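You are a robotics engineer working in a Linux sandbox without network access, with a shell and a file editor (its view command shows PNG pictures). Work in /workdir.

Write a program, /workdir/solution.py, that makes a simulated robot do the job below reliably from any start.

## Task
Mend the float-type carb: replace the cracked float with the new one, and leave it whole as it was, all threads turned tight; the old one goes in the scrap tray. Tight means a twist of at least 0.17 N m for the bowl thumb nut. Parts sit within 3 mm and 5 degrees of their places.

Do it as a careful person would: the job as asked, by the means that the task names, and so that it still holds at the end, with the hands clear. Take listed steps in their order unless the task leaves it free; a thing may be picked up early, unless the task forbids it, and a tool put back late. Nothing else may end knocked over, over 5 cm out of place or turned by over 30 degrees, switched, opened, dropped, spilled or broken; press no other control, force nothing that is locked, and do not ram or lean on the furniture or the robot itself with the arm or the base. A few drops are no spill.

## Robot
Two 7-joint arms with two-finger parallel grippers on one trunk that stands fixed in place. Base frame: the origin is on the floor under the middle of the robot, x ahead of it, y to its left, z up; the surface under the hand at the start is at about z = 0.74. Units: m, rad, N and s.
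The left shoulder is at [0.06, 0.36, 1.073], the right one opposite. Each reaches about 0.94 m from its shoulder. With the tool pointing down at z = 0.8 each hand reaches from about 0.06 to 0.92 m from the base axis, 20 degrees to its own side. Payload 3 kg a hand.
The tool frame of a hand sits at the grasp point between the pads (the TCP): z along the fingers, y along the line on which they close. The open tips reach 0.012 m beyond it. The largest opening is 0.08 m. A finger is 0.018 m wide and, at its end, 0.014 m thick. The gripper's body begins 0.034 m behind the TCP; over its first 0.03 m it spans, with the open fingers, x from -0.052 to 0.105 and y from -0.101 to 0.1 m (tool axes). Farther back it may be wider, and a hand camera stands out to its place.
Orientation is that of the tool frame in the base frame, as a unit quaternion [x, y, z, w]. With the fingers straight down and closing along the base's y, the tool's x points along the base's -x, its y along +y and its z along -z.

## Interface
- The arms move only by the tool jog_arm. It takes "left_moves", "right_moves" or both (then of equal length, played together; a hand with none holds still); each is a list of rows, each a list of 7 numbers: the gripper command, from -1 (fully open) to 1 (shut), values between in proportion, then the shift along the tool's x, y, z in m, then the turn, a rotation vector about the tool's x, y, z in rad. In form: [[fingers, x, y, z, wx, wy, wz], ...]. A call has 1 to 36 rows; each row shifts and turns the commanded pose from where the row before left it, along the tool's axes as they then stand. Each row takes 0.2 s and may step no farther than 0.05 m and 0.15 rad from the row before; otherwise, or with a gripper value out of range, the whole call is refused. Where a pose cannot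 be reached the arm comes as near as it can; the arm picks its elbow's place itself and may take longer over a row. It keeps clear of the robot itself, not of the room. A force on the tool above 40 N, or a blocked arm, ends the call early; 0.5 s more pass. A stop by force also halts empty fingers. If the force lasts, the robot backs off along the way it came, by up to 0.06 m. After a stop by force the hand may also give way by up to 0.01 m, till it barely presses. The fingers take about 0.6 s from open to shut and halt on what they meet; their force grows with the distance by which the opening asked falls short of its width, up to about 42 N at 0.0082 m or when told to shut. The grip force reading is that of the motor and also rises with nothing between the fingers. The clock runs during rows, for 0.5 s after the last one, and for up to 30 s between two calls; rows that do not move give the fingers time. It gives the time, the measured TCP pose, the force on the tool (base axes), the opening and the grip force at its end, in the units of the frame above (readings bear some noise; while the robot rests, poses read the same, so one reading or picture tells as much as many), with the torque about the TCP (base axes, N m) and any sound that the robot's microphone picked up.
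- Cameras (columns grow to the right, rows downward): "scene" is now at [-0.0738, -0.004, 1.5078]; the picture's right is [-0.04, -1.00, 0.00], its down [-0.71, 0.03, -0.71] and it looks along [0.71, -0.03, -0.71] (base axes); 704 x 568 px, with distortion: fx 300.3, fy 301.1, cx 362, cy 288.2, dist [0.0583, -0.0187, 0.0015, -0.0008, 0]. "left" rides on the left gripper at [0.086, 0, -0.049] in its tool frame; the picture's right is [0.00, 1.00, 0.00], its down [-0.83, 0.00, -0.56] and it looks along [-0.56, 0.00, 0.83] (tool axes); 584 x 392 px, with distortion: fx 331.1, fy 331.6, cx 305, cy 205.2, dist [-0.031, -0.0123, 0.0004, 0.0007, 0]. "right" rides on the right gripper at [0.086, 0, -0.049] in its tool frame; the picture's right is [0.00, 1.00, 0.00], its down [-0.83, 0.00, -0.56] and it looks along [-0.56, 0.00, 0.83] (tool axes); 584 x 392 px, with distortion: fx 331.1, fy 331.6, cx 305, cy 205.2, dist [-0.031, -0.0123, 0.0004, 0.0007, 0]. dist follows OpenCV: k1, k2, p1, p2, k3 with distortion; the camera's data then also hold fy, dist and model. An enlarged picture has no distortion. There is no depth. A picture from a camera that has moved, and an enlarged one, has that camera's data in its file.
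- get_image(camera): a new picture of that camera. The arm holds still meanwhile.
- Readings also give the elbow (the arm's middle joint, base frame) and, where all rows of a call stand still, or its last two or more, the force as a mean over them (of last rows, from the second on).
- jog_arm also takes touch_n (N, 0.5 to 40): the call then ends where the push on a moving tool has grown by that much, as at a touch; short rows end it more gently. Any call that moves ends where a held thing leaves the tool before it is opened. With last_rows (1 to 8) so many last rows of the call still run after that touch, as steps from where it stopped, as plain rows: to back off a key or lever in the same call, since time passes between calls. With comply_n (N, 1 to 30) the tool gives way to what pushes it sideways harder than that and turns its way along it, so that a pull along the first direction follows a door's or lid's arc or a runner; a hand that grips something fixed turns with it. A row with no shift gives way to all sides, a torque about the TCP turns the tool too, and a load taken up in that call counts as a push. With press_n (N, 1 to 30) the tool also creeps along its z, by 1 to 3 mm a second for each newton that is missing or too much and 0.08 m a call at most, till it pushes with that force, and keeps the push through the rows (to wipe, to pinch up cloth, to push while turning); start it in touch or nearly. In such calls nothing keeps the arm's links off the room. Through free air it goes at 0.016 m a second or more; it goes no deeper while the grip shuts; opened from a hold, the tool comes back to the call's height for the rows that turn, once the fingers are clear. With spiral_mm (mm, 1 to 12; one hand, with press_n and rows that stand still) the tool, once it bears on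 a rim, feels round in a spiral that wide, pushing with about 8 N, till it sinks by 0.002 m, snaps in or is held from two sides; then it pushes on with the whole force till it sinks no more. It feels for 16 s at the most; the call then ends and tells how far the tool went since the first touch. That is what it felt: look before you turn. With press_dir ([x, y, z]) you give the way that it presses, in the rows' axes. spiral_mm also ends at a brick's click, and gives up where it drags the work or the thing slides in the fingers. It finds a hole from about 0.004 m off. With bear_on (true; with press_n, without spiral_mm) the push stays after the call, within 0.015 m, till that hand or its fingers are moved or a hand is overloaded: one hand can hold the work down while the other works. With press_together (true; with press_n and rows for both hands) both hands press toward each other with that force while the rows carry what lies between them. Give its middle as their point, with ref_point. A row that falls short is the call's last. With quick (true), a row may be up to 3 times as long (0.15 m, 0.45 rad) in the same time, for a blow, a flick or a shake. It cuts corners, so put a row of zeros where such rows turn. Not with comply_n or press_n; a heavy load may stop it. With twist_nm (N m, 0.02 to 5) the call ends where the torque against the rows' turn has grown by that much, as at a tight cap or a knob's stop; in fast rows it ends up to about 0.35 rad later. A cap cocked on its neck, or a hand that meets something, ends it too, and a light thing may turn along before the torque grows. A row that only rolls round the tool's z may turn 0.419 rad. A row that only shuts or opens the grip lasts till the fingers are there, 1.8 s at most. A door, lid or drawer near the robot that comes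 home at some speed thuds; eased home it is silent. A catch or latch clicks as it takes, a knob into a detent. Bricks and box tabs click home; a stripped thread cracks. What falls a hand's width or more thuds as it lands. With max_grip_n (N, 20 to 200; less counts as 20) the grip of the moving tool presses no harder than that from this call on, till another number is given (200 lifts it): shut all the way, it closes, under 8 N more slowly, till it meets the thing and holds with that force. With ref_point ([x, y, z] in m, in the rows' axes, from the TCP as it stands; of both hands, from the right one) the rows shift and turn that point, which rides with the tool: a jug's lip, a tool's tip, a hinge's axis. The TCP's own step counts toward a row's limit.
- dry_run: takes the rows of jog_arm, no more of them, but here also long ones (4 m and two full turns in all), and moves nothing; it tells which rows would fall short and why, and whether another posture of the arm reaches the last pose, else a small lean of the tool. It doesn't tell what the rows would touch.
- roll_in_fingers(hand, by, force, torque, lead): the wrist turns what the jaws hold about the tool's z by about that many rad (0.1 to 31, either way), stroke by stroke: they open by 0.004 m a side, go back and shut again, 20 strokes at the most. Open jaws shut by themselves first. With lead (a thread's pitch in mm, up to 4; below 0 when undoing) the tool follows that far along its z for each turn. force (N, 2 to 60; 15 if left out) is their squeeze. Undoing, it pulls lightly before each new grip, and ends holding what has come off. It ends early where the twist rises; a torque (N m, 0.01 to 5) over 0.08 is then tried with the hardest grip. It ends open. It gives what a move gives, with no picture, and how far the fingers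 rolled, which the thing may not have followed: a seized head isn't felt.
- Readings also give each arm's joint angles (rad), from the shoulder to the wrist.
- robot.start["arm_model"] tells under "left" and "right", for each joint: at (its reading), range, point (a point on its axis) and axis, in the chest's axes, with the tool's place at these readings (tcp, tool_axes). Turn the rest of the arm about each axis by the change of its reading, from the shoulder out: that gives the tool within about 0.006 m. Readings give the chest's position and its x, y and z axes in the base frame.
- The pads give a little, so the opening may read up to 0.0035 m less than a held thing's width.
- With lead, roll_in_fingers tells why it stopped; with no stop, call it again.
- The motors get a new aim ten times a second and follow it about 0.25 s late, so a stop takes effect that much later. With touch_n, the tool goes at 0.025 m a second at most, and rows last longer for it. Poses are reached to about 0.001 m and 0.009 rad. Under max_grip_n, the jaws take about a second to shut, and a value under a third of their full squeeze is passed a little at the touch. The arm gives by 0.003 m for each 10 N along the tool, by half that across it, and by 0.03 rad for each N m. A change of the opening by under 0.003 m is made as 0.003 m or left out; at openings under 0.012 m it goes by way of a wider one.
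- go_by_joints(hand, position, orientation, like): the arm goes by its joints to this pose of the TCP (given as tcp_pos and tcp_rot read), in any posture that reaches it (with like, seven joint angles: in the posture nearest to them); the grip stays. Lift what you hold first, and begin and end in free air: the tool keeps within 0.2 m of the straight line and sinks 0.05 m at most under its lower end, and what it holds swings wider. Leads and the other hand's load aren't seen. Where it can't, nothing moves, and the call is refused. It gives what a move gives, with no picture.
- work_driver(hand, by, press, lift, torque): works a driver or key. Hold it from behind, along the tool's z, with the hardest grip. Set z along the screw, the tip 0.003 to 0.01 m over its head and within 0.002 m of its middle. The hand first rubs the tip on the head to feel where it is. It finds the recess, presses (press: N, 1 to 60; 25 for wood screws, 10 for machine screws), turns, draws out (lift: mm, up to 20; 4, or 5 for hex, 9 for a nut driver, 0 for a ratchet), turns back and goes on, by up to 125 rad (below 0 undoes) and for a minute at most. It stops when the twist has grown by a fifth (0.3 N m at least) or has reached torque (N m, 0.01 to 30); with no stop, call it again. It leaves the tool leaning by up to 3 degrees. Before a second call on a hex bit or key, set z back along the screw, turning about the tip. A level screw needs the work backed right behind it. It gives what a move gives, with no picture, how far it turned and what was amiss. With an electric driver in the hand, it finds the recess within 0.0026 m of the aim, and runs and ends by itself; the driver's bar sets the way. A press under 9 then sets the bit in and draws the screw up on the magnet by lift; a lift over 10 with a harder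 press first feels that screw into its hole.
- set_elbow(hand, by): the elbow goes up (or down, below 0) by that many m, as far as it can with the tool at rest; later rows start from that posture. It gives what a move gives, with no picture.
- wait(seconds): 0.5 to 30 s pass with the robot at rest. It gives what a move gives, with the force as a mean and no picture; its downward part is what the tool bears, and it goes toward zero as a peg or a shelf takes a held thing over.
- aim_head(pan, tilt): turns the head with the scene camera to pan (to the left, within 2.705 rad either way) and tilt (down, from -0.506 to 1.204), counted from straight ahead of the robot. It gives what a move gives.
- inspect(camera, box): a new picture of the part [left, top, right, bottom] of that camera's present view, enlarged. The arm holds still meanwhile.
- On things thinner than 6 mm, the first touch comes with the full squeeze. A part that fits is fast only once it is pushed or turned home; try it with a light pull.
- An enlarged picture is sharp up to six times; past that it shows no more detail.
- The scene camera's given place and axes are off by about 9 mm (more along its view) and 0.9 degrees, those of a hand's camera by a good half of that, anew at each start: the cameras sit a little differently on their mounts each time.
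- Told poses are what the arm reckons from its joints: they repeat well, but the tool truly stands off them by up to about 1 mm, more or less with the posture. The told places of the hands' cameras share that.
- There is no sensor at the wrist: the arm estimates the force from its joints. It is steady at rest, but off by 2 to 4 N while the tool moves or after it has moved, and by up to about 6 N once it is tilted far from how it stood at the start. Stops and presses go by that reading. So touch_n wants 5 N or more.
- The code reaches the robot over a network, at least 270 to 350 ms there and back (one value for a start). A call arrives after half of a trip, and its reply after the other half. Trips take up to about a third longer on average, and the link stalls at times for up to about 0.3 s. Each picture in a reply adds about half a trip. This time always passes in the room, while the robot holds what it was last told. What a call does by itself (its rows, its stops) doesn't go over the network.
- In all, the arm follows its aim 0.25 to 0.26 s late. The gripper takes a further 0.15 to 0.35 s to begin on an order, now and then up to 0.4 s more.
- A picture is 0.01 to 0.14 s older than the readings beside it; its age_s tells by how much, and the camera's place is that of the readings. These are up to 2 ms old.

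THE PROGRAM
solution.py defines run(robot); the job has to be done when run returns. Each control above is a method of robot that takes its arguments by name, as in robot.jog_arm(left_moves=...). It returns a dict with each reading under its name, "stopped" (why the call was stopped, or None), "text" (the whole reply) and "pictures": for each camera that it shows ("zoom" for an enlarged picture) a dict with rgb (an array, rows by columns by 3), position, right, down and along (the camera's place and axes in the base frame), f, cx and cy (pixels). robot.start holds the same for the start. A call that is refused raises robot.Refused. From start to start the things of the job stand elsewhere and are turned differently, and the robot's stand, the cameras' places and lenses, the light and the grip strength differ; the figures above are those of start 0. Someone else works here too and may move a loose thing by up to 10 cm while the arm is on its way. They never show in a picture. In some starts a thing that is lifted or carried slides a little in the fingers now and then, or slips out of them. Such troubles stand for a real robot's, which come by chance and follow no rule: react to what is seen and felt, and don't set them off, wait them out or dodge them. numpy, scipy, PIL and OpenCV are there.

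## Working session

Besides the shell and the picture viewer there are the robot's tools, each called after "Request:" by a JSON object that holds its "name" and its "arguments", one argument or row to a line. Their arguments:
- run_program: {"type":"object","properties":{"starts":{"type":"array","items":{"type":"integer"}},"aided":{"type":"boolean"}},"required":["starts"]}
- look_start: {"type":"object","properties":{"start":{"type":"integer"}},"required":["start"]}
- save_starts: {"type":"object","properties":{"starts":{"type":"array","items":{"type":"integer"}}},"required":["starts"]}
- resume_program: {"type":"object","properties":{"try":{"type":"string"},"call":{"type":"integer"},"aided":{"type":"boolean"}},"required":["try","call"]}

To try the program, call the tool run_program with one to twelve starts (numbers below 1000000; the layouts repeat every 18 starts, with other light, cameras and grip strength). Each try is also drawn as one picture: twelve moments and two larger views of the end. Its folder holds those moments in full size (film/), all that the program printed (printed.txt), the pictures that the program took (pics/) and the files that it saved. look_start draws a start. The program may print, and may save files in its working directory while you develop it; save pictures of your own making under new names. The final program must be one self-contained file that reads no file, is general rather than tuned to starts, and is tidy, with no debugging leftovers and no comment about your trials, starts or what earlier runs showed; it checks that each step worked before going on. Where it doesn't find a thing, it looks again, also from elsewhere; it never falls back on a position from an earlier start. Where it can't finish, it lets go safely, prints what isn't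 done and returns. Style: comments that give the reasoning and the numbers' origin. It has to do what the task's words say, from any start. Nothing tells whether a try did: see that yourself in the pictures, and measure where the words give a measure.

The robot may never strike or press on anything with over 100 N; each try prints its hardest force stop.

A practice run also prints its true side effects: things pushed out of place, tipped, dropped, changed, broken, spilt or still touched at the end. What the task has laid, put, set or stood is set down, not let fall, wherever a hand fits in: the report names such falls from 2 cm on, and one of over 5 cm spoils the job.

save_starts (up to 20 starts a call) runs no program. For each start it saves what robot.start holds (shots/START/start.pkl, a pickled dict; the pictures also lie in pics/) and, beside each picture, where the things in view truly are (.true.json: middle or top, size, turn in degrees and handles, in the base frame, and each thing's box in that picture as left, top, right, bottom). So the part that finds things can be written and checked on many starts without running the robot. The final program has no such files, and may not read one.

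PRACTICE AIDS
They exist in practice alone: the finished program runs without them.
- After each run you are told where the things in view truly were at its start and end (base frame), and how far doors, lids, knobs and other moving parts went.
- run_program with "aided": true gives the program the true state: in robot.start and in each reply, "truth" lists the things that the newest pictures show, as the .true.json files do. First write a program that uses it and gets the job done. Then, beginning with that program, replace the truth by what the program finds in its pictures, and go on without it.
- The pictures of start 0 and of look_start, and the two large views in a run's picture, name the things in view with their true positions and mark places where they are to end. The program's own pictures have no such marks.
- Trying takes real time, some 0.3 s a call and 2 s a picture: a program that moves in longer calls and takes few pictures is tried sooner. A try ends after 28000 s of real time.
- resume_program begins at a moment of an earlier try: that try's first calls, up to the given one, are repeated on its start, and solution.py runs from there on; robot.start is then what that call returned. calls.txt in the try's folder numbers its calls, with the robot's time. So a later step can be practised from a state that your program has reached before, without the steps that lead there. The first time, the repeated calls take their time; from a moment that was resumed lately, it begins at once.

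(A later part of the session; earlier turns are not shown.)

Request:
{"name": "run_program", "arguments": {
  "starts": [1,3,5,7,10,11],
  "aided": true
}}

```text
start 1: the program ran to its end; ended at 123 s after 88 calls; force stops 0; side effects: none; picture: runs/011_start1/film.png
truly, at the start (base frame, m): new float middle [0.672, -0.096, 0.749], turned 111.0 degrees; float bowl middle [0.67, 0.0, 0.817], turned -90.0 degrees; fiber washer middle [0.67, 0.0, 0.838], turned -90.0 degrees; bowl thumb nut middle [0.67, 0.0, 0.847], turned -90.0 degrees; scrap tray top [0.564, -0.109, 0.744], turned -80.0 degrees; scrap tray middle [0.564, -0.109, 0.754], turned -80.0 degrees; head nut middle [0.59, 0.33, 0.748], turned -90.0 degrees; washer peg middle [0.681, 0.177, 0.754], turned -116.0 degrees; push rod middle [0.773, 0.271, 0.801], turned -90.0 degrees; head nut middle [0.59, 0.38, 0.748], turned -90.0 degrees; rocker arm middle [0.685, 0.295, 0.746], turned -90.0 degrees; push rod middle [0.774, 0.321, 0.801], turned -90.0 degrees; rocker arm middle [0.685, 0.35, 0.746], turned -90.0 degrees; head nut middle [0.59, 0.43, 0.748], turned -90.0 degrees; rocker nut middle [0.65, 0.415, 0.749], turned -90.0 degrees
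truly, at the end (base frame, m): new float middle [0.451, 0.05, 0.749], turned 141.0 degrees; float bowl middle [0.67, 0.0, 0.817], turned -90.0 degrees; fiber washer middle [0.67, 0.0, 0.838], turned -90.0 degrees; bowl thumb nut middle [0.67, 0.0, 0.847], turned -90.0 degrees; scrap tray top [0.564, -0.109, 0.744], turned -80.0 degrees; scrap tray middle [0.564, -0.109, 0.754], turned -80.0 degrees; washer peg middle [0.681, 0.177, 0.754], turned -116.0 degrees; head nut middle [0.59, 0.33, 0.748], turned -90.0 degrees; head nut middle [0.59, 0.48, 0.748], turned -90.0 degrees; rocker arm middle [0.685, 0.295, 0.746], turned -90.0 degrees; head nut middle [0.59, 0.43, 0.748], turned -90.0 degrees; head nut middle [0.59, 0.38, 0.748], turned -90.0 degrees; rocker nut middle [0.65, 0.47, 0.749], turned -90.0 degrees; rocker nut middle [0.65, 0.415, 0.749], turned -90.0 degrees; push rod middle [0.773, 0.271, 0.801], turned -90.0 degrees; rocker arm middle [0.685, 0.35, 0.746], turned -90.0 degrees
T=[0.36, -0.1, -0.06] w=0.0605 gf=0.1 stop=None
[104.0] jog_arm  ->[ 0.47 -0.07  0.9 ] p=[ 0.4693 -0.0695  0.8998] rv=[-0.004 -0.004 -0.008] F=[-1.1, -3.3, -2.0] T=[0.35, -0.19, -0.08] w=0.0605 gf=0.1 stop=None
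   DOWN {'name': 'new float', 'centre': [0.47, -0.069, 0.749], 'size': [0.04, 0.039, 0.019], 'yaw': 141.0, 'tilt': 0, 'foot_top_z': [0.74, 0.759]}
[105.7] jog_arm  ->[ 0.47  -0.069  0.875] p=[ 0.4703 -0.0684  0.8753] rv=[-0.004  0.004  0.008] F=[-0.6, -3.2, 0.7] T=[0.49, -0.16, 0.03] w=0.0605 gf=0.1 stop=None
[107.6] jog_arm  ->[ 0.47  -0.069  0.761] p=[ 0.4696 -0.0692  0.761 ] rv=[ 0.002  0.    -0.004] F=[-1.6, -0.3, -1.0] T=[0.08, -0.36, 0.02] w=0.0605 gf=0.1 stop=None
[110.1] jog_arm grip 0 p=[ 0.4697 -0.0693  0.7605] rv=[ 0.002  0.    -0.004] F=[-1.5, -0.4, -1.3] T=[0.04, -0.3, 0.08] w=0.0384 gf=35.8 stop=None
   HELD grip (array([-0.0003,  0.0003,  0.0105]), [0.47, -0.069, 0.75], 141.0, 0) 0.0384
[112.2] jog_arm  ->[ 0.47  -0.069  0.88 ] p=[ 0.4705 -0.0691  0.8797] rv=[ 0.     0.    -0.004] F=[-0.8, -0.5, -2.6] T=[0.15, -0.05, -0.05] w=0.0384 gf=36.0 stop=None
   HELD up (array([-0.0005,  0.0001,  0.0107]), [0.471, -0.069, 0.869], 141.0, 0) 0.0384
[114.5] jog_arm  ->[0.45 0.05 0.88] p=[0.4488 0.0503 0.8805] rv=[0.002 0.    0.002] F=[0.0, -1.8, -1.0] T=[0.27, -0.05, 0.07] w=0.0384 gf=36.3 stop=None
   HELD over (array([-0.0002,  0.0007,  0.0105]), [0.449, 0.051, 0.87], 141.0, 0) 0.0384
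[116.6] jog_arm  ->[0.45  0.05  0.775] p=[0.4504 0.0499 0.7748] rv=[0.002 0.    0.004] F=[-1.4, -2.4, -1.6] T=[0.31, -0.19, 0.11] w=0.0384 gf=35.7 stop=None
[118.4] jog_arm  ->[0.45 0.05 0.75] p=[0.4506 0.0502 0.7602] rv=[0.002 0.    0.004] F=[-0.3, -1.8, -0.2] T=[0.34, 0.01, 0.03] w=0.0384 gf=35.9 stop=stopped in row 1 (right hand): the force on the tool changed by as much as was asked; the commanded pose now lies on the row's line, as far along as the tool got
      | stopped in row 1 (right hand): the force on the tool changed by as much as was asked; the commanded pose now lies on the row's line, as far along as the tool got
[120.1] jog_arm grip 0.06 p=[0.4506 0.0502 0.7602] rv=[0.002 0.    0.004] F=[-0.3, -1.9, -0.6] T=[0.35, 0.02, 0.04] w=0.0605 gf=0.0 stop=None
[121.8] jog_arm  ->[0.45 0.05 0.9 ] p=[0.4493 0.0502 0.8998] rv=[-0.004  0.    -0.006] F=[0.4, -2.8, -1.9] T=[0.51, -0.24, 0.18] w=0.0605 gf=0.1 stop=None
   DOWN {'name': 'new float', 'centre': [0.451, 0.05, 0.749], 'size': [0.04, 0.039, 0.019], 'yaw': 141.0, 'tilt': 0, 'foot_top_z': [0.74, 0.759]}

start 3: the program ran to its end; ended at 130 s after 90 calls; force stops 0; side effects: none; picture: runs/011_start3/film.png
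truly, at the start (base frame, m): new float middle [0.676, -0.009, 0.749], turned -5.0 degrees; float bowl middle [0.77, 0.0, 0.817], turned -90.0 degrees; fiber washer middle [0.77, 0.0, 0.838], turned -90.0 degrees; bowl thumb nut middle [0.77, 0.0, 0.847], turned -90.0 degrees; scrap tray top [0.778, -0.173, 0.744], turned -74.0 degrees; scrap tray middle [0.778, -0.173, 0.754], turned -74.0 degrees; head nut middle [0.69, 0.33, 0.748], turned -90.0 degrees; head nut middle [0.69, 0.38, 0.748], turned -90.0 degrees
truly, at the end (base frame, m): new float middle [0.451, 0.05, 0.749], turned 40.0 degrees; float bowl middle [0.77, 0.0, 0.817], turned -90.0 degrees; fiber washer middle [0.77, 0.0, 0.838], turned -90.0 degrees; bowl thumb nut middle [0.77, 0.0, 0.847], turned -90.0 degrees; scrap tray top [0.778, -0.173, 0.744], turned -74.0 degrees; head nut middle [0.69, 0.33, 0.748], turned -90.0 degrees; washer peg middle [0.823, 0.176, 0.754], turned -58.0 degrees; scrap tray middle [0.778, -0.173, 0.754], turned -74.0 degrees; head nut middle [0.69, 0.48, 0.748], turned -90.0 degrees; head nut middle [0.69, 0.43, 0.748], turned -90.0 degrees; head nut middle [0.69, 0.38, 0.748], turned -90.0 degrees; rocker arm middle [0.785, 0.295, 0.746], turned -90.0 degrees
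02 0.008] F=[1.2, 1.5, 2.6] T=[-0.13, 0.22, -0.03] w=0.06 gf=0.0 stop=None
[110.9] jog_arm  ->[ 0.47 -0.07  0.9 ] p=[ 0.4694 -0.0698  0.9006] rv=[ 0.    -0.006 -0.002] F=[0.1, 2.2, 1.2] T=[-0.23, 0.03, -0.1] w=0.06 gf=0.2 stop=None
   DOWN {'name': 'new float', 'centre': [0.47, -0.071, 0.749], 'size': [0.04, 0.039, 0.019], 'yaw': 40.0, 'tilt': 0, 'foot_top_z': [0.74, 0.759]}
[112.6] jog_arm  ->[ 0.47  -0.071  0.875] p=[ 0.4698 -0.0706  0.8745] rv=[ 0.002  0.002 -0.002] F=[0.6, 1.7, 3.3] T=[-0.12, 0.14, 0.02] w=0.06 gf=0.0 stop=None
[114.5] jog_arm  ->[ 0.47  -0.071  0.761] p=[ 0.47   -0.0723  0.7605] rv=[ 0.     0.004 -0.004] F=[0.1, 2.7, 2.0] T=[-0.19, 0.0, 0.13] w=0.06 gf=0.1 stop=None
[116.8] jog_arm grip 0 p=[ 0.47   -0.0716  0.7608] rv=[ 0.     0.002 -0.004] F=[0.1, 2.4, 2.4] T=[-0.17, -0.06, 0.1] w=0.0388 gf=44.9 stop=None
   HELD grip (array([-0.001 , -0.0004,  0.0108]), [0.471, -0.072, 0.75], 40.0, 0) 0.0388
[118.9] jog_arm  ->[ 0.47  -0.071  0.88 ] p=[ 0.4701 -0.0706  0.8797] rv=[-0.006 -0.004  0.006] F=[0.3, 1.6, 1.8] T=[-0.15, 0.05, -0.08] w=0.0388 gf=44.8 stop=None
   HELD up (array([ 0.0001, -0.0003,  0.0107]), [0.47, -0.071, 0.869], 41.0, 0) 0.0388
[121.4] jog_arm  ->[0.45 0.05 0.88] p=[0.4506 0.0502 0.8807] rv=[0.002 0.    0.   ] F=[-0.7, 2.0, 2.0] T=[-0.19, -0.18, -0.04] w=0.0388 gf=44.5 stop=None
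   HELD over (array([-0.0004, -0.0002,  0.0117]), [0.451, 0.05, 0.869], 40.0, 0) 0.0388
[123.7] jog_arm  ->[0.45  0.05  0.775] p=[0.449  0.0501 0.7757] rv=[ 0.     0.002 -0.002] F=[0.5, 2.7, 1.6] T=[-0.12, -0.02, 0.13] w=0.0388 gf=45.3 stop=None
[125.6] jog_arm  ->[0.45 0.05 0.75] p=[0.4503 0.0504 0.7608] rv=[ 0.     0.002 -0.002] F=[1.1, 1.5, 1.5] T=[-0.08, 0.12, 0.14] w=0.0388 gf=44.8 stop=stopped in row 1 (right hand): the force on the tool changed by as much as was asked; the commanded pose now lies on the row's line, as far along as the tool got
      | stopped in row 1 (right hand): the force on the tool changed by as much as was asked; the commanded pose now lies on the row's line, as far along as the tool got
[127.3] jog_arm grip 0.06 p=[0.4504 0.0504 0.7607] rv=[ 0.     0.002 -0.002] F=[1.0, 1.5, 1.5] T=[-0.08, 0.12, 0.14] w=0.06 gf=0.1 stop=None
[129.2] jog_arm  ->[0.45 0.05 0.9 ] p=[0.4493 0.0493 0.9005] rv=[ 0.     0.002 -0.002] F=[1.1, 2.4, 2.0] T=[-0.26, 0.17, -0.08] w=0.06 gf=0.1 stop=None
   DOWN {'name': 'new float', 'centre': [0.451, 0.05, 0.749], 'size': [0.04, 0.039, 0.019], 'yaw': 40.0, 'tilt': 0, 'foot_top_z': [0.74, 0.759]}

start 5: the program ran to its end; ended at 127 s after 91 calls; force stops 0; side effects: none; picture: runs/011_start5/film.png
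truly, at the start (base frame, m): new float middle [0.74, 0.115, 0.749], turned -72.0 degrees; float bowl middle [0.67, -0.1, 0.817], turned -90.0 degrees; fiber washer middle [0.67, -0.1, 0.838], turned -90.0 degrees; bowl thumb nut middle [0.67, -0.1, 0.847], turned -90.0 degrees; scrap tray top [0.709, -0.216, 0.744], turned -76.0 degrees; head nut middle [0.59, 0.23, 0.748], turned -90.0 degrees; push rod middle [0.773, 0.171, 0.801], turned -90.0 degrees; rocker arm middle [0.685, 0.195, 0.746], turned -90.0 degrees; push rod middle [0.774, 0.221, 0.801], turned -90.0 degrees; head nut middle [0.59, 0.28, 0.748], turned -90.0 degrees; rocker arm middle [0.685, 0.25, 0.746], turned -90.0 degrees; scrap tray middle [0.709, -0.216, 0.754], turned -76.0 degrees; rocker nut middle [0.65, 0.315, 0.749], turned -90.0 degrees; head nut middle [0.59, 0.33, 0.748], turned -90.0 degrees; push rod stand middle [0.775, 0.195, 0.758], turned -90.0 degrees; washer peg middle [0.739, -0.036, 0.754], turned -85.0 degrees
truly, at the end (base frame, m): new float middle [0.45, 0.051, 0.749], turned -71.0 degrees; float bowl middle [0.67, -0.1, 0.817], turned -90.0 degrees; fiber washer middle [0.67, -0.1, 0.838], turned -90.0 degrees; bowl thumb nut middle [0.67, -0.1, 0.847], turned -90.0 degrees; scrap tray top [0.709, -0.216, 0.744], turned -76.0 degrees; head nut middle [0.59, 0.23, 0.748], turned -90.0 degrees; head nut middle [0.59, 0.28, 0.748], turned -90.0 degrees; rocker arm middle [0.685, 0.195, 0.746], turned -90.0 degrees; washer peg middle [0.739, -0.036, 0.754], turned -85.0 degrees; rocker arm middle [0.685, 0.25, 0.746], turned -90.0 degrees; head nut middle [0.59, 0.33, 0.748], turned -90.0 degrees; rocker nut middle [0.65, 0.315, 0.749], turned -90.0 degrees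; push rod stand middle [0.775, 0.195, 0.758], turned -90.0 degrees; head nut middle [0.59, 0.38, 0.748], turned -90.0 degrees; blue valve spring middle [0.71, 0.315, 0.752], turned -90.0 degrees; scrap tray middle [0.709, -0.216, 0.754], turned -76.0 degrees
=[-0.4, 3.4, 3.0] T=[-0.25, 0.02, -0.06] w=0.0597 gf=0.0 stop=None
[109.4] jog_arm  ->[ 0.47 -0.07  0.9 ] p=[ 0.4694 -0.0698  0.9004] rv=[ 0.002 -0.002 -0.004] F=[1.6, 2.7, 1.5] T=[-0.15, 0.18, -0.11] w=0.0597 gf=0.1 stop=None
   DOWN {'name': 'new float', 'centre': [0.472, -0.069, 0.749], 'size': [0.04, 0.039, 0.019], 'yaw': -72.0, 'tilt': 0, 'foot_top_z': [0.74, 0.759]}
[111.0] jog_arm  ->[ 0.472 -0.069  0.875] p=[ 0.4717 -0.0694  0.8739] rv=[ 0.002 -0.002  0.004] F=[0.0, 1.4, 1.3] T=[-0.13, -0.02, -0.15] w=0.0597 gf=0.0 stop=None
[112.9] jog_arm  ->[ 0.472 -0.069  0.761] p=[ 0.4718 -0.0694  0.7614] rv=[-0.002  0.002 -0.002] F=[0.3, 0.3, 3.1] T=[0.0, 0.02, 0.03] w=0.0597 gf=0.0 stop=None
[115.1] jog_arm grip 0 p=[ 0.4716 -0.0689  0.7616] rv=[-0.002  0.002 -0.004] F=[0.8, 0.5, 2.4] T=[-0.04, 0.03, -0.03] w=0.0386 gf=38.8 stop=None
   HELD grip (array([0.0006, 0.0009, 0.0116]), [0.471, -0.068, 0.75], -71.0, 0) 0.0386
[117.0] jog_arm  ->[ 0.472 -0.069  0.88 ] p=[ 0.4724 -0.0685  0.8801] rv=[-0.002  0.    -0.004] F=[-0.2, 2.3, 1.3] T=[-0.1, 0.0, -0.02] w=0.0386 gf=39.2 stop=None
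   HELD up (array([0.0004, 0.0005, 0.0121]), [0.472, -0.068, 0.868], -71.0, 0) 0.0386
[119.2] jog_arm  ->[0.45 0.05 0.88] p=[0.4493 0.0491 0.88  ] rv=[-0.002  0.     0.006] F=[1.5, 1.2, 2.9] T=[-0.12, 0.12, -0.08] w=0.0386 gf=39.5 stop=None
   HELD over (array([0.0003, 0.0009, 0.012 ]), [0.449, 0.05, 0.868], -71.0, 0) 0.0386
[121.2] jog_arm  ->[0.45  0.05  0.775] p=[0.4499 0.0508 0.775 ] rv=[ 0.002 -0.004  0.006] F=[-0.6, -0.3, 2.5] T=[0.1, -0.07, 0.0] w=0.0386 gf=39.1 stop=None
[123.1] jog_arm  ->[0.45 0.05 0.75] p=[0.4504 0.05   0.7612] rv=[ 0.002 -0.002 -0.004] F=[1.1, 0.3, 1.3] T=[0.08, 0.03, 0.05] w=0.0386 gf=39.0 stop=stopped in row 1 (left hand): the force on the tool changed by as much as was asked; the commanded pose now lies on the row's line, as far along as the tool got
      | stopped in row 1 (left hand): the force on the tool changed by as much as was asked; the commanded pose now lies on the row's line, as far along as the tool got
[124.8] jog_arm grip 0.06 p=[0.4504 0.0501 0.7612] rv=[ 0.002 -0.002 -0.004] F=[1.0, 0.4, 1.0] T=[0.08, 0.04, 0.05] w=0.0597 gf=0.1 stop=None
[126.5] jog_arm  ->[0.45 0.05 0.9 ] p=[0.4498 0.0499 0.9002] rv=[ 0.     0.002 -0.004] F=[-0.7, 1.7, 1.3] T=[-0.14, -0.09, -0.13] w=0.0597 gf=0.1 stop=None
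   DOWN {'name': 'new float', 'centre': [0.45, 0.051, 0.749], 'size': [0.04, 0.039, 0.019], 'yaw': -71.0, 'tilt': 0, 'foot_top_z': [0.74, 0.759]}

start 7: the program ran to its end; ended at 111 s after 88 calls; force stops 1, the hardest at 40 N; side effects: none; picture: runs/011_start7/film.png
truly, at the start (base frame, m): new float middle [0.489, 0.056, 0.749], turned 130.0 degrees; float bowl middle [0.67, -0.05, 0.817], turned -90.0 degrees; fiber washer middle [0.67, -0.05, 0.838], turned -90.0 degrees; bowl thumb nut middle [0.67, -0.05, 0.847], turned -90.0 degrees; scrap tray top [0.628, -0.277, 0.744], turned -116.0 degrees; head nut middle [0.59, 0.28, 0.748], turned -90.0 degrees; washer peg middle [0.691, 0.141, 0.754], turned -74.0 degrees; push rod middle [0.773, 0.221, 0.801], turned -90.0 degrees; rocker arm middle [0.685, 0.245, 0.746], turned -90.0 degrees; head nut middle [0.59, 0.33, 0.748], turned -90.0 degrees; push rod middle [0.774, 0.271, 0.801], turned -90.0 degrees; rocker arm middle [0.685, 0.3, 0.746], turned -90.0 degrees; rocker nut middle [0.65, 0.365, 0.749], turned -90.0 degrees; head nut middle [0.59, 0.38, 0.748], turned -90.0 degrees; push rod stand middle [0.775, 0.245, 0.758], turned -90.0 degrees; scrap tray middle [0.628, -0.277, 0.754], turned -116.0 degrees
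truly, at the end (base frame, m): new float middle [0.449, 0.05, 0.749], turned 130.0 degrees; float bowl middle [0.67, -0.05, 0.817], turned -90.0 degrees; fiber washer middle [0.67, -0.05, 0.838], turned -90.0 degrees; bowl thumb nut middle [0.67, -0.05, 0.847], turned -90.0 degrees; scrap tray top [0.628, -0.277, 0.744], turned -116.0 degrees; washer peg middle [0.691, 0.141, 0.754], turned -74.0 degrees; head nut middle [0.59, 0.28, 0.748], turned -90.0 degrees; rocker arm middle [0.685, 0.245, 0.746], turned -90.0 degrees; head nut middle [0.59, 0.33, 0.748], turned -90.0 degrees; head nut middle [0.59, 0.43, 0.748], turned -90.0 degrees; rocker arm middle [0.685, 0.3, 0.746], turned -90.0 degrees; push rod middle [0.773, 0.221, 0.801], turned -90.0 degrees; head nut middle [0.59, 0.38, 0.748], turned -90.0 degrees; rocker nut middle [0.65, 0.365, 0.749], turned -90.0 degrees; scrap tray middle [0.628, -0.277, 0.754], turned -116.0 degrees; rocker nut middle [0.65, 0.42, 0.749], turned -90.0 degrees
arm  ->[ 0.47  -0.07   0.875] p=[ 0.47   -0.0703  0.8742] rv=[0.004 0.002 0.002] F=[0.1, 0.5, -1.0] T=[-0.12, -0.03, 0.13] w=0.06 gf=0.0 stop=None
      | stops so far: 1, the hardest at 40 N
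[98.2] jog_arm  ->[ 0.47  -0.07   0.761] p=[ 0.4709 -0.0696  0.7614] rv=[0.    0.    0.002] F=[-1.9, 1.3, -0.9] T=[-0.14, -0.32, 0.06] w=0.06 gf=0.0 stop=None
      | stops so far: 1, the hardest at 40 N
[99.7] jog_arm grip 0 p=[ 0.4708 -0.0697  0.7614] rv=[ 0.    -0.002  0.002] F=[-1.8, 1.4, -1.4] T=[-0.14, -0.32, 0.07] w=0.039 gf=40.5 stop=None
      | stops so far: 1, the hardest at 40 N
   HELD grip (array([ 0.0008, -0.0003,  0.0114]), [0.47, -0.07, 0.75], 130.0, 0) 0.039
[101.6] jog_arm  ->[ 0.47 -0.07  0.88] p=[ 0.4693 -0.0704  0.8797] rv=[0. 0. 0.] F=[-1.3, 1.2, -0.3] T=[-0.08, -0.19, -0.04] w=0.039 gf=40.0 stop=None
      | stops so far: 1, the hardest at 40 N
   HELD up (array([0.0003, 0.0004, 0.0117]), [0.469, -0.07, 0.868], 130.0, 0) 0.039
[103.6] jog_arm  ->[0.45 0.05 0.88] p=[0.4507 0.0501 0.8802] rv=[-0.002 -0.002  0.   ] F=[-2.3, 1.7, 0.5] T=[-0.21, -0.28, 0.06] w=0.039 gf=39.8 stop=None
      | stops so far: 1, the hardest at 40 N
   HELD over (array([ 0.0007, -0.0001,  0.0112]), [0.45, 0.05, 0.869], 130.0, 0) 0.039
[105.4] jog_arm  ->[0.45  0.05  0.775] p=[0.4495 0.0506 0.7757] rv=[ 0.    -0.002  0.002] F=[-0.8, 1.2, 0.3] T=[-0.13, -0.01, -0.02] w=0.039 gf=39.7 stop=None
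      | stops so far: 1, the hardest at 40 N
[107.2] jog_arm  ->[0.45 0.05 0.75] p=[0.4498 0.0502 0.7615] rv=[ 0.    -0.002  0.002] F=[-0.8, 0.5, -0.2] T=[0.03, -0.09, 0.17] w=0.039 gf=40.3 stop=stopped in row 1 (right hand): the force on the tool changed by as much as was asked; the commanded pose now lies on the row's line, as far along as the tool got
      | stops so far: 1, the hardest at 40 N
      | stopped in row 1 (right hand): the force on the tool changed by as much as was asked; the commanded pose now lies on the row's line, as far along as the tool got
[108.8] jog_arm grip 0.06 p=[0.4499 0.0502 0.7615] rv=[ 0.    -0.002  0.002] F=[-0.6, 0.8, -0.8] T=[0.0, -0.09, 0.17] w=0.06 gf=0.1 stop=None
      | stops so far: 1, the hardest at 40 N
[110.3] jog_arm  ->[0.45 0.05 0.9 ] p=[0.4501 0.0498 0.8993] rv=[0.004 0.004 0.   ] F=[-0.1, 1.9, -1.4] T=[-0.22, -0.08, 0.06] w=0.06 gf=0.1 stop=None
      | stops so far: 1, the hardest at 40 N
   DOWN {'name': 'new float', 'centre': [0.449, 0.05, 0.749], 'size': [0.04, 0.039, 0.019], 'yaw': 130.0, 'tilt': 0, 'foot_top_z': [0.74, 0.759]}

start 10: the program ran to its end; ended at 115 s after 90 calls; force stops 0; side effects: none; picture: runs/011_start10/film.png
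truly, at the start (base frame, m): new float middle [0.549, 0.151, 0.749], turned 35.0 degrees; float bowl middle [0.67, 0.05, 0.817], turned -90.0 degrees; fiber washer middle [0.67, 0.05, 0.838], turned -90.0 degrees; bowl thumb nut middle [0.67, 0.05, 0.847], turned -90.0 degrees; scrap tray top [0.604, -0.067, 0.744], turned -104.0 degrees; head nut middle [0.59, 0.38, 0.748], turned -90.0 degrees; head nut middle [0.59, 0.43, 0.748], turned -90.0 degrees; rocker arm middle [0.685, 0.345, 0.746], turned -90.0 degrees; push rod middle [0.773, 0.321, 0.801], turned -90.0 degrees; push rod middle [0.774, 0.371, 0.801], turned -90.0 degrees; head nut middle [0.59, 0.48, 0.748], turned -90.0 degrees; rocker arm middle [0.685, 0.4, 0.746], turned -90.0 degrees; rocker nut middle [0.65, 0.465, 0.749], turned -90.0 degrees; washer peg middle [0.656, 0.148, 0.754], turned -58.0 degrees; blue valve spring middle [0.71, 0.465, 0.752], turned -90.0 degrees; head nut middle [0.59, 0.53, 0.748], turned -90.0 degrees
truly, at the end (base frame, m): new float middle [0.45, 0.05, 0.749], turned 35.0 degrees; float bowl middle [0.67, 0.05, 0.817], turned -90.0 degrees; scrap tray top [0.604, -0.067, 0.744], turned -104.0 degrees; scrap tray middle [0.604, -0.067, 0.754], turned -104.0 degrees; washer peg middle [0.656, 0.148, 0.754], turned -58.0 degrees; head nut middle [0.59, 0.38, 0.748], turned -90.0 degrees; rocker arm middle [0.685, 0.345, 0.746], turned -90.0 degrees; head nut middle [0.59, 0.43, 0.748], turned -90.0 degrees; rocker arm middle [0.685, 0.4, 0.746], turned -90.0 degrees
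[-0.2, -0.2, -0.9] T=[0.18, -0.07, 0.04] w=0.0599 gf=0.0 stop=None
[98.6] jog_arm  ->[ 0.47 -0.07  0.9 ] p=[ 0.4702 -0.07    0.9   ] rv=[0.    0.    0.002] F=[-0.4, -1.0, -0.8] T=[0.1, 0.06, -0.03] w=0.0599 gf=0.1 stop=None
   DOWN {'name': 'new float', 'centre': [0.471, -0.069, 0.749], 'size': [0.04, 0.039, 0.019], 'yaw': 36.0, 'tilt': 0, 'foot_top_z': [0.74, 0.759]}
[100.1] jog_arm  ->[ 0.471 -0.069  0.875] p=[ 0.471  -0.0693  0.8755] rv=[0. 0. 0.] F=[-1.1, -0.6, 0.8] T=[0.11, -0.17, 0.07] w=0.0599 gf=0.1 stop=None
[101.9] jog_arm  ->[ 0.471 -0.069  0.761] p=[ 0.4712 -0.0686  0.7606] rv=[0.002 0.002 0.   ] F=[-1.2, -0.6, 0.2] T=[0.04, -0.12, -0.05] w=0.0599 gf=0.1 stop=None
[103.5] jog_arm grip 0 p=[ 0.4709 -0.0682  0.7605] rv=[0.002 0.    0.   ] F=[-0.7, -1.3, -0.7] T=[0.09, -0.09, -0.01] w=0.0389 gf=36.0 stop=None
   HELD grip (array([-0.0001,  0.0002,  0.0105]), [0.471, -0.068, 0.75], 35.0, 0) 0.0389
[105.4] jog_arm  ->[ 0.471 -0.069  0.88 ] p=[ 0.4707 -0.0686  0.8792] rv=[0.002 0.002 0.   ] F=[-0.3, -0.9, -0.9] T=[0.09, -0.07, 0.07] w=0.0389 gf=35.5 stop=None
   HELD up (array([-0.0003, -0.0004,  0.0102]), [0.471, -0.069, 0.869], 35.0, 0) 0.0389
[107.4] jog_arm  ->[0.45 0.05 0.88] p=[0.4491 0.0495 0.8797] rv=[-0.006  0.    -0.002] F=[0.1, -0.9, -0.3] T=[0.22, -0.13, -0.02] w=0.0389 gf=36.1 stop=None
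   HELD over (array([-0.0009,  0.0006,  0.0107]), [0.45, 0.05, 0.869], 35.0, 0) 0.0389
[109.4] jog_arm  ->[0.45  0.05  0.775] p=[0.4511 0.0505 0.7751] rv=[-0.002 -0.006  0.   ] F=[-1.4, -0.7, 0.5] T=[0.12, -0.13, 0.03] w=0.0389 gf=36.4 stop=None
[111.2] jog_arm  ->[0.45 0.05 0.75] p=[0.4505 0.0499 0.7601] rv=[-0.002 -0.004  0.   ] F=[-1.8, -1.5, 1.0] T=[0.08, -0.1, -0.05] w=0.0389 gf=36.1 stop=stopped in row 1 (left hand): the force on the tool changed by as much as was asked; the commanded pose now lies on the row's line, as far along as the tool got
      | stopped in row 1 (left hand): the force on the tool changed by as much as was asked; the commanded pose now lies on the row's line, as far along as the tool got
[112.8] jog_arm grip 0.06 p=[0.4506 0.0499 0.7601] rv=[-0.002 -0.004  0.   ] F=[-1.8, -1.4, 0.5] T=[0.09, -0.12, -0.06] w=0.0599 gf=0.1 stop=None
[114.4] jog_arm  ->[0.45 0.05 0.9 ] p=[0.4503 0.0502 0.9003] rv=[ 0.004  0.006 -0.002] F=[-0.6, -0.6, 0.6] T=[0.12, -0.14, -0.02] w=0.0599 gf=0.1 stop=None
   DOWN {'name': 'new float', 'centre': [0.45, 0.05, 0.749], 'size': [0.04, 0.039, 0.019], 'yaw': 35.0, 'tilt': 0, 'foot_top_z': [0.74, 0.759]}

start 11: the program ran to its end; ended at 121 s after 90 calls; force stops 0; side effects: none; picture: runs/011_start11/film.png
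truly, at the start (base frame, m): new float middle [0.612, 0.065, 0.749], turned -114.0 degrees; float bowl middle [0.72, 0.1, 0.817], turned -90.0 degrees; fiber washer middle [0.72, 0.1, 0.838], turned -90.0 degrees; bowl thumb nut middle [0.72, 0.1, 0.847], turned -90.0 degrees; scrap tray top [0.743, -0.102, 0.744], turned -120.0 degrees; head nut middle [0.64, 0.43, 0.748], turned -90.0 degrees; washer peg middle [0.705, 0.2, 0.754], turned -59.0 degrees; head nut middle [0.64, 0.48, 0.748], turned -90.0 degrees; rocker arm middle [0.735, 0.395, 0.746], turned -90.0 degrees; push rod middle [0.823, 0.371, 0.801], turned -90.0 degrees; head nut middle [0.64, 0.53, 0.748], turned -90.0 degrees; rocker arm middle [0.735, 0.45, 0.746], turned -90.0 degrees; rocker nut middle [0.7, 0.515, 0.749], turned -90.0 degrees; push rod middle [0.824, 0.421, 0.801], turned -90.0 degrees; scrap tray middle [0.743, -0.102, 0.754], turned -120.0 degrees; head nut middle [0.64, 0.58, 0.748], turned -90.0 degrees
truly, at the end (base frame, m): new float middle [0.449, 0.051, 0.749], turned -84.0 degrees; float bowl middle [0.72, 0.1, 0.817], turned -90.0 degrees; scrap tray top [0.743, -0.102, 0.744], turned -120.0 degrees; washer peg middle [0.705, 0.2, 0.754], turned -59.0 degrees; scrap tray middle [0.743, -0.102, 0.754], turned -120.0 degrees
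=[0. 0. 0.] F=[1.8, -2.0, 2.4] T=[0.23, 0.36, 0.01] w=0.0605 gf=0.0 stop=None
[104.0] jog_arm  ->[ 0.47 -0.07  0.9 ] p=[ 0.4692 -0.0701  0.9008] rv=[ 0.    -0.002 -0.002] F=[1.6, -2.4, -0.1] T=[0.37, 0.3, -0.02] w=0.0605 gf=0.0 stop=None
   DOWN {'name': 'new float', 'centre': [0.471, -0.07, 0.749], 'size': [0.04, 0.039, 0.019], 'yaw': -84.0, 'tilt': 0, 'foot_top_z': [0.74, 0.759]}
[105.6] jog_arm  ->[ 0.471 -0.07   0.875] p=[ 0.4711 -0.0702  0.8745] rv=[-0.002  0.008 -0.002] F=[0.1, 0.4, 1.5] T=[0.01, 0.0, 0.04] w=0.0605 gf=0.1 stop=None
[107.4] jog_arm  ->[ 0.471 -0.07   0.761] p=[ 0.4717 -0.0691  0.7607] rv=[0.002 0.002 0.008] F=[0.5, -2.2, 1.8] T=[0.12, 0.19, 0.0] w=0.0605 gf=0.1 stop=None
[109.1] jog_arm grip 0 p=[ 0.4715 -0.0699  0.7606] rv=[0.002 0.002 0.008] F=[0.9, -1.7, 1.1] T=[0.16, 0.01, 0.1] w=0.0384 gf=45.1 stop=None
   HELD grip (array([ 0.0005, -0.0001,  0.0106]), [0.471, -0.07, 0.75], -84.0, 0) 0.0384
[111.1] jog_arm  ->[ 0.471 -0.07   0.88 ] p=[ 0.4708 -0.0694  0.8807] rv=[-0.004 -0.006  0.   ] F=[2.9, -2.3, -0.7] T=[0.21, 0.26, 0.01] w=0.0384 gf=44.5 stop=None
   HELD up (array([0.0009, 0.0004, 0.0117]), [0.47, -0.069, 0.869], -84.0, 0) 0.0384
[113.3] jog_arm  ->[0.45 0.05 0.88] p=[0.4494 0.0497 0.8795] rv=[ 0.     0.002 -0.004] F=[0.6, -1.7, 0.6] T=[0.23, 0.03, 0.05] w=0.0384 gf=44.9 stop=None
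   HELD over (array([0.0004, 0.0003, 0.0115]), [0.449, 0.05, 0.868], -84.0, 0) 0.0384
[115.3] jog_arm  ->[0.45  0.05  0.775] p=[0.4507 0.0505 0.7756] rv=[ 0.004 -0.002  0.002] F=[2.0, -1.5, 1.6] T=[0.22, 0.15, -0.03] w=0.0384 gf=45.4 stop=None
[117.2] jog_arm  ->[0.45 0.05 0.75] p=[0.4505 0.0503 0.7604] rv=[ 0.004 -0.002  0.   ] F=[1.7, -1.2, 0.3] T=[0.21, 0.17, 0.03] w=0.0384 gf=45.3 stop=stopped in row 1 (left hand): the force on the tool changed by as much as was asked; the commanded pose now lies on the row's line, as far along as the tool got
      | stopped in row 1 (left hand): the force on the tool changed by as much as was asked; the commanded pose now lies on the row's line, as far along as the tool got
[118.7] jog_arm grip 0.06 p=[0.4505 0.0504 0.7604] rv=[ 0.004 -0.002  0.   ] F=[1.6, -1.1, -0.2] T=[0.21, 0.17, 0.02] w=0.0605 gf=0.1 stop=None
[120.3] jog_arm  ->[0.45 0.05 0.9 ] p=[0.4499 0.0505 0.8995] rv=[0.    0.002 0.   ] F=[-0.4, -0.6, 0.1] T=[-0.04, 0.0, 0.05] w=0.0605 gf=0.2 stop=None
   DOWN {'name': 'new float', 'centre': [0.449, 0.051, 0.749], 'size': [0.04, 0.039, 0.019], 'yaw': -84.0, 'tilt': 0, 'foot_top_z': [0.74, 0.759]}
```

```bash
cd /workdir; for d in $(ls -d runs/* | tail -6); do echo $d; ls $d | tr '\n' ' '; echo; grep -E "HELD|DOWN|\| |Error" $d/printed.txt | grep -v "stopped in row 1" | sed "s/array//; s/'name': 'new float', //; s/, 'foot.*//; s/'size[^]]*\],//" | cut -c1-130; grep -o "gf=4[0-9.]*\|gf=3[0-9.]*\|gf=5[0-9.]*" $d/printed.txt | head -1; done
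```

```text
runs/011_start1
calls.txt film film.png log.pkl pics printed.txt solution.py 
   HELD grip (([-0.0002,  0.0002,  0.0112]), [0.673, -0.096, 0.75], 111.0, 0) 0.0386
   HELD up (([0.0001, 0.0009, 0.0111]), [0.672, -0.095, 0.869], 111.0, 0) 0.0386
   HELD over (([-0.0003,  0.0008,  0.0121]), [0.45, 0.051, 0.868], 150.0, 1) 0.0386
   DOWN {'centre': [0.451, 0.05, 0.749],  'yaw': 150.0, 'tilt': 0
   HELD grip (([ 0.0577, -0.0096,  0.012 ]), [0.394, 0.04, 0.749], 141.0, 0) 0.0
   HELD up (([ 0.0566, -0.0095,  0.1307]), [0.394, 0.04, 0.749], 141.0, 0) 0.0
   HELD over (([0.0767, 0.1091, 0.1314]), [0.394, 0.04, 0.749], 141.0, 0) 0.0
   DOWN {'centre': [0.394, 0.04, 0.749],  'yaw': 141.0, 'tilt': 0
   HELD grip (([-0.0002, -0.    ,  0.0112]), [0.394, 0.04, 0.75], 141.0, 0) 0.0384
   HELD up (([0.0002, 0.0004, 0.0117]), [0.394, 0.041, 0.868], 141.0, 0) 0.0384
   HELD over (([0.0003, 0.0002, 0.0119]), [0.45, 0.05, 0.868], 141.0, 0) 0.0384
   DOWN {'centre': [0.45, 0.05, 0.749],  'yaw': 141.0, 'tilt': 0
   HELD grip (([-0.0002,  0.0005,  0.0111]), [0.45, 0.051, 0.75], 141.0, 0) 0.0384
   HELD up (([-0.0005,  0.0008,  0.0111]), [0.451, 0.05, 0.869], 141.0, 0) 0.0384
   HELD over (([-0.0005,  0.0005,  0.0113]), [0.47, -0.069, 0.869], 141.0, 0) 0.0384
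   DOWN {'centre': [0.47, -0.069, 0.749],  'yaw': 141.0, 'tilt': 0
   HELD grip (([-0.0003,  0.0003,  0.0105]), [0.47, -0.069, 0.75], 141.0, 0) 0.0384
   HELD up (([-0.0005,  0.0001,  0.0107]), [0.471, -0.069, 0.869], 141.0, 0) 0.0384
   HELD over (([-0.0002,  0.0007,  0.0105]), [0.449, 0.051, 0.87], 141.0, 0) 0.0384
   DOWN {'centre': [0.451, 0.05, 0.749],  'yaw': 141.0, 'tilt': 0
gf=36.0
runs/011_start10
calls.txt film film.png log.pkl pics printed.txt solution.py 
   HELD grip (([0.0009, 0.0003, 0.0113]), [0.549, 0.151, 0.75], 35.0, 0) 0.0389
   HELD up (([0.0014, 0.0002, 0.0118]), [0.548, 0.152, 0.868], 35.0, 1) 0.0389
   HELD over (([ 0.0006, -0.0008,  0.0113]), [0.449, 0.049, 0.868], 35.0, 0) 0.0389
   DOWN {'centre': [0.449, 0.05, 0.749],  'yaw': 36.0, 'tilt': 0
   HELD grip (([ 0.0004, -0.0003,  0.0107]), [0.449, 0.05, 0.75], 36.0, 0) 0.0389
   HELD up (([0.0007, 0.0002, 0.0107]), [0.449, 0.05, 0.87], 36.0, 0) 0.0389
   HELD over (([-0.0002,  0.0003,  0.0108]), [0.47, -0.07, 0.869], 36.0, 0) 0.0389
   DOWN {'centre': [0.47, -0.07, 0.749],  'yaw': 36.0, 'tilt': 0
   HELD grip (([-0.0001,  0.0004,  0.0105]), [0.47, -0.069, 0.75], 36.0, 0) 0.0389
   HELD up (([ 0.0003, -0.0006,  0.0108]), [0.47, -0.07, 0.869], 35.0, 0) 0.0389
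   HELD over (([0.0005, 0.0006, 0.0108]), [0.449, 0.05, 0.869], 36.0, 0) 0.0389
   DOWN {'centre': [0.45, 0.05, 0.749],  'yaw': 36.0, 'tilt': 0
   HELD grip (([ 0.0002, -0.0004,  0.0108]), [0.45, 0.05, 0.75], 36.0, 0) 0.0389
   HELD up (([-0.0004, -0.0001,  0.0106]), [0.45, 0.05, 0.869], 36.0, 0) 0.0389
   HELD over (([-0.0007, -0.0001,  0.011 ]), [0.471, -0.071, 0.869], 36.0, 0) 0.0389
   DOWN {'centre': [0.471, -0.069, 0.749],  'yaw': 36.0, 'tilt': 0
   HELD grip (([-0.0001,  0.0002,  0.0105]), [0.471, -0.068, 0.75], 35.0, 0) 0.0389
   HELD up (([-0.0003, -0.0004,  0.0102]), [0.471, -0.069, 0.869], 35.0, 0) 0.0389
   HELD over (([-0.0009,  0.0006,  0.0107]), [0.45, 0.05, 0.869], 35.0, 0) 0.0389
   DOWN {'centre': [0.45, 0.05, 0.749],  'yaw': 35.0, 'tilt': 0
gf=35.8
runs/011_start11
calls.txt film film.png log.pkl pics printed.txt solution.py 
   HELD grip (([-0.0018,  0.0004,  0.0103]), [0.613, 0.065, 0.75], -114.0, 0) 0.0384
   HELD up (([-0.0014, -0.0004,  0.0103]), [0.613, 0.064, 0.87], -114.0, 1) 0.0384
   HELD over (([-0.0024, -0.0005,  0.01  ]), [0.452, 0.05, 0.87], -82.0, 0) 0.0384
   DOWN {'centre': [0.451, 0.05, 0.749],  'yaw': -82.0, 'tilt': 0
   HELD grip (([ 0.0006, -0.0001,  0.0117]), [0.451, 0.05, 0.75], -82.0, 0) 0.0384
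   HELD up (([ 0.0001, -0.0002,  0.0138]), [0.451, 0.051, 0.866], -83.0, 2) 0.0391
   HELD over (([ 0.0004, -0.0002,  0.0139]), [0.469, -0.071, 0.866], -83.0, 2) 0.0384
   DOWN {'centre': [0.47, -0.07, 0.749],  'yaw': -83.0, 'tilt': 0
   HELD grip (([-0.0005,  0.0003,  0.0102]), [0.47, -0.069, 0.75], -83.0, 0) 0.0384
   HELD up (([-0.0003, -0.0003,  0.011 ]), [0.47, -0.071, 0.869], -83.0, 0) 0.0384
   HELD over (([-0.0011, -0.0004,  0.0103]), [0.451, 0.05, 0.87], -84.0, 0) 0.0384
   DOWN {'centre': [0.451, 0.05, 0.749],  'yaw': -83.0, 'tilt': 0
   HELD grip (([0.    , 0.0003, 0.0102]), [0.451, 0.051, 0.75], -84.0, 0) 0.0384
   HELD up (([-0.0005,  0.0003,  0.0105]), [0.452, 0.05, 0.869], -83.0, 0) 0.0384
   HELD over (([-0.0004,  0.0001,  0.0101]), [0.47, -0.07, 0.87], -84.0, 0) 0.0384
   DOWN {'centre': [0.471, -0.07, 0.749],  'yaw': -84.0, 'tilt': 0
   HELD grip (([ 0.0005, -0.0001,  0.0106]), [0.471, -0.07, 0.75], -84.0, 0) 0.0384
   HELD up (([0.0009, 0.0004, 0.0117]), [0.47, -0.069, 0.869], -84.0, 0) 0.0384
   HELD over (([0.0004, 0.0003, 0.0115]), [0.449, 0.05, 0.868], -84.0, 0) 0.0384
   DOWN {'centre': [0.449, 0.051, 0.749],  'yaw': -84.0, 'tilt': 0
gf=45.0
runs/011_start3
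calls.txt film film.png log.pkl pics printed.txt solution.py 
   HELD grip (([-0.0005,  0.0001,  0.0108]), [0.676, -0.009, 0.75], -5.0, 0) 0.0388
   HELD up (([-0.0007,  0.0005,  0.011 ]), [0.677, -0.009, 0.869], -5.0, 0) 0.0388
   HELD over (([-0.0016, -0.0002,  0.0111]), [0.451, 0.05, 0.868], 40.0, 0) 0.0388
   DOWN {'centre': [0.451, 0.05, 0.749],  'yaw': 40.0, 'tilt': 0
   HELD grip (([-0.0008,  0.0002,  0.0117]), [0.452, 0.05, 0.75], 40.0, 0) 0.0388
   HELD up (([-0.0002,  0.    ,  0.0123]), [0.451, 0.05, 0.867], 40.0, 0) 0.0388
   HELD over (([-0.001 ,  0.0004,  0.012 ]), [0.471, -0.07, 0.868], 40.0, 1) 0.0388
   DOWN {'centre': [0.47, -0.07, 0.749],  'yaw': 40.0, 'tilt': 0
   HELD grip (([-0.0006,  0.0003,  0.0104]), [0.47, -0.069, 0.75], 40.0, 0) 0.0388
   HELD up (([-0.0011, -0.0001,  0.0104]), [0.472, -0.07, 0.869], 40.0, 0) 0.0388
   HELD over (([-0.001 , -0.0003,  0.0111]), [0.45, 0.05, 0.869], 41.0, 1) 0.0388
   DOWN {'centre': [0.451, 0.05, 0.749],  'yaw': 40.0, 'tilt': 0
   HELD grip (([-0.0002, -0.0004,  0.011 ]), [0.451, 0.049, 0.75], 40.0, 0) 0.0388
   HELD up (([-0.0002,  0.    ,  0.0116]), [0.451, 0.05, 0.869], 40.0, 0) 0.0388
   HELD over (([-0.0006, -0.001 ,  0.0115]), [0.471, -0.07, 0.868], 40.0, 0) 0.0388
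   DOWN {'centre': [0.47, -0.071, 0.749],  'yaw': 40.0, 'tilt': 0
   HELD grip (([-0.001 , -0.0004,  0.0108]), [0.471, -0.072, 0.75], 40.0, 0) 0.0388
   HELD up (([ 0.0001, -0.0003,  0.0107]), [0.47, -0.071, 0.869], 41.0, 0) 0.0388
   HELD over (([-0.0004, -0.0002,  0.0117]), [0.451, 0.05, 0.869], 40.0, 0) 0.0388
   DOWN {'centre': [0.451, 0.05, 0.749],  'yaw': 40.0, 'tilt': 0
gf=44.7
runs/011_start5
calls.txt film film.png log.pkl pics printed.txt solution.py 
   HELD grip (([-0.0004,  0.0003,  0.0111]), [0.74, 0.115, 0.75], -72.0, 0) 0.0386
   HELD up (([-0.0004,  0.0009,  0.0106]), [0.739, 0.116, 0.869], -72.0, 0) 0.0386
   HELD over (([-0.0002,  0.0008,  0.0111]), [0.451, 0.05, 0.869], -72.0, 0) 0.0386
   DOWN {'centre': [0.451, 0.05, 0.749],  'yaw': -72.0, 'tilt': 0
   HELD grip (([0.    , 0.0012, 0.0126]), [0.451, 0.051, 0.749], -72.0, 0) 0.0386
   HELD up (([0.    , 0.0004, 0.0115]), [0.45, 0.051, 0.868], -72.0, 0) 0.0386
   HELD over (([0.    , 0.0013, 0.0126]), [0.471, -0.07, 0.868], -72.0, 0) 0.0386
   DOWN {'centre': [0.47, -0.069, 0.749],  'yaw': -72.0, 'tilt': 0
   HELD grip (([-0.0001,  0.0007,  0.0121]), [0.47, -0.069, 0.749], -72.0, 0) 0.0386
   HELD up (([-0.0001,  0.0009,  0.0114]), [0.47, -0.068, 0.868], -72.0, 0) 0.0386
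   HELD over (([0.0009, 0.0009, 0.0117]), [0.449, 0.051, 0.869], -72.0, 0) 0.0386
   DOWN {'centre': [0.449, 0.051, 0.749],  'yaw': -72.0, 'tilt': 0
   HELD grip (([-0.0011,  0.0006,  0.0111]), [0.449, 0.051, 0.75], -72.0, 0) 0.0386
   HELD up (([-0.0019,  0.0004,  0.0109]), [0.451, 0.052, 0.869], -72.0, 0) 0.0386
   HELD over (([-0.0018,  0.0011,  0.0113]), [0.473, -0.07, 0.868], -72.0, 0) 0.0386
   DOWN {'centre': [0.472, -0.069, 0.749],  'yaw': -72.0, 'tilt': 0
   HELD grip (([0.0006, 0.0009, 0.0116]), [0.471, -0.068, 0.75], -71.0, 0) 0.0386
   HELD up (([0.0004, 0.0005, 0.0121]), [0.472, -0.068, 0.868], -71.0, 0) 0.0386
   HELD over (([0.0003, 0.0009, 0.012 ]), [0.449, 0.05, 0.868], -71.0, 0) 0.0386
   DOWN {'centre': [0.45, 0.051, 0.749],  'yaw': -71.0, 'tilt': 0
gf=39.1
runs/011_start7
calls.txt film film.png log.pkl pics printed.txt solution.py 
   HELD grip (([ 0.0002, -0.0001,  0.0109]), [0.489, 0.055, 0.75], 130.0, 0) 0.039
   HELD up (([0.0004, 0.0003, 0.0111]), [0.489, 0.056, 0.868], 130.0, 0) 0.039
   HELD over (([0.0007, 0.0008, 0.0116]), [0.449, 0.051, 0.869], 130.0, 0) 0.039
   DOWN {'centre': [0.45, 0.05, 0.749],  'yaw': 130.0, 'tilt': 0
      | stops so far: 1, the hardest at 40 N
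      | stopped in row 5 (right hand): the force on the tool passed its limit at 40 N (the readings are from after the stop); the 
      | stops so far: 1, the hardest at 40 N
   HELD grip (([ 0.0296, -0.0426,  0.022 ]), [0.421, 0.01, 0.749], 130.0, 0) 0.0
      | stops so far: 1, the hardest at 40 N
   HELD up (([ 0.0291, -0.0391,  0.1304]), [0.421, 0.01, 0.749], 130.0, 0) 0.0
      | stops so far: 1, the hardest at 40 N
   HELD over (([0.0492, 0.0794, 0.1317]), [0.421, 0.01, 0.749], 130.0, 0) 0.0
      | stops so far: 1, the hardest at 40 N
      | stops so far: 1, the hardest at 40 N
   DOWN {'centre': [0.421, 0.01, 0.749],  'yaw': 130.0, 'tilt': 0
      | stops so far: 1, the hardest at 40 N
      | stops so far: 1, the hardest at 40 N
      | stops so far: 1, the hardest at 40 N
   HELD grip (([ 0.0006, -0.0003,  0.0114]), [0.421, 0.009, 0.75], 130.0, 0) 0.0389
      | stops so far: 1, the hardest at 40 N
   HELD up (([0.0009, 0.0001, 0.012 ]), [0.42, 0.01, 0.868], 130.0, 0) 0.0389
      | stops so far: 1, the hardest at 40 N
   HELD over (([0.0006, 0.0002, 0.0124]), [0.449, 0.051, 0.868], 130.0, 0) 0.0389
      | stops so far: 1, the hardest at 40 N
      | stops so far: 1, the hardest at 40 N
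      | stops so far: 1, the hardest at 40 N
      | stops so far: 1, the hardest at 40 N
   DOWN {'centre': [0.45, 0.05, 0.749],  'yaw': 130.0, 'tilt': 0
      | stops so far: 1, the hardest at 40 N
      | stops so far: 1, the hardest at 40 N
      | stops so far: 1, the hardest at 40 N
   HELD grip (([0.0001, 0.0001, 0.0122]), [0.45, 0.05, 0.749], 130.0, 0) 0.039
      | stops so far: 1, the hardest at 40 N
   HELD up (([0.0002, 0.0004, 0.0113]), [0.449, 0.05, 0.868], 130.0, 0) 0.039
      | stops so far: 1, the hardest at 40 N
   HELD over (([-0.0001,  0.    ,  0.0117]), [0.47, -0.07, 0.868], 130.0, 1) 0.039
      | stops so far: 1, the hardest at 40 N
      | stops so far: 1, the hardest at 40 N
      | stops so far: 1, the hardest at 40 N
      | stops so far: 1, the hardest at 40 N
   DOWN {'centre': [0.47, -0.07, 0.749],  'yaw': 130.0, 'tilt': 0
      | stops so far: 1, the hardest at 40 N
      | stops so far: 1, the hardest at 40 N
      | stops so far: 1, the hardest at 40 N
   HELD grip (([ 0.0008, -0.0003,  0.0114]), [0.47, -0.07, 0.75], 130.0, 0) 0.039
      | stops so far: 1, the hardest at 40 N
   HELD up (([0.0003, 0.0004, 0.0117]), [0.469, -0.07, 0.868], 130.0, 0) 0.039
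      | stops so far: 1, the hardest at 40 N
   HELD over (([ 0.0007, -0.0001,  0.0112]), [0.45, 0.05, 0.869], 130.0, 0) 0.039
      | stops so far: 1, the hardest at 40 N
      | stops so far: 1, the hardest at 40 N
      | stops so far: 1, the hardest at 40 N
      | stops so far: 1, the hardest at 40 N
   DOWN {'centre': [0.449, 0.05, 0.749],  'yaw': 130.0, 'tilt': 0
gf=39.5
```

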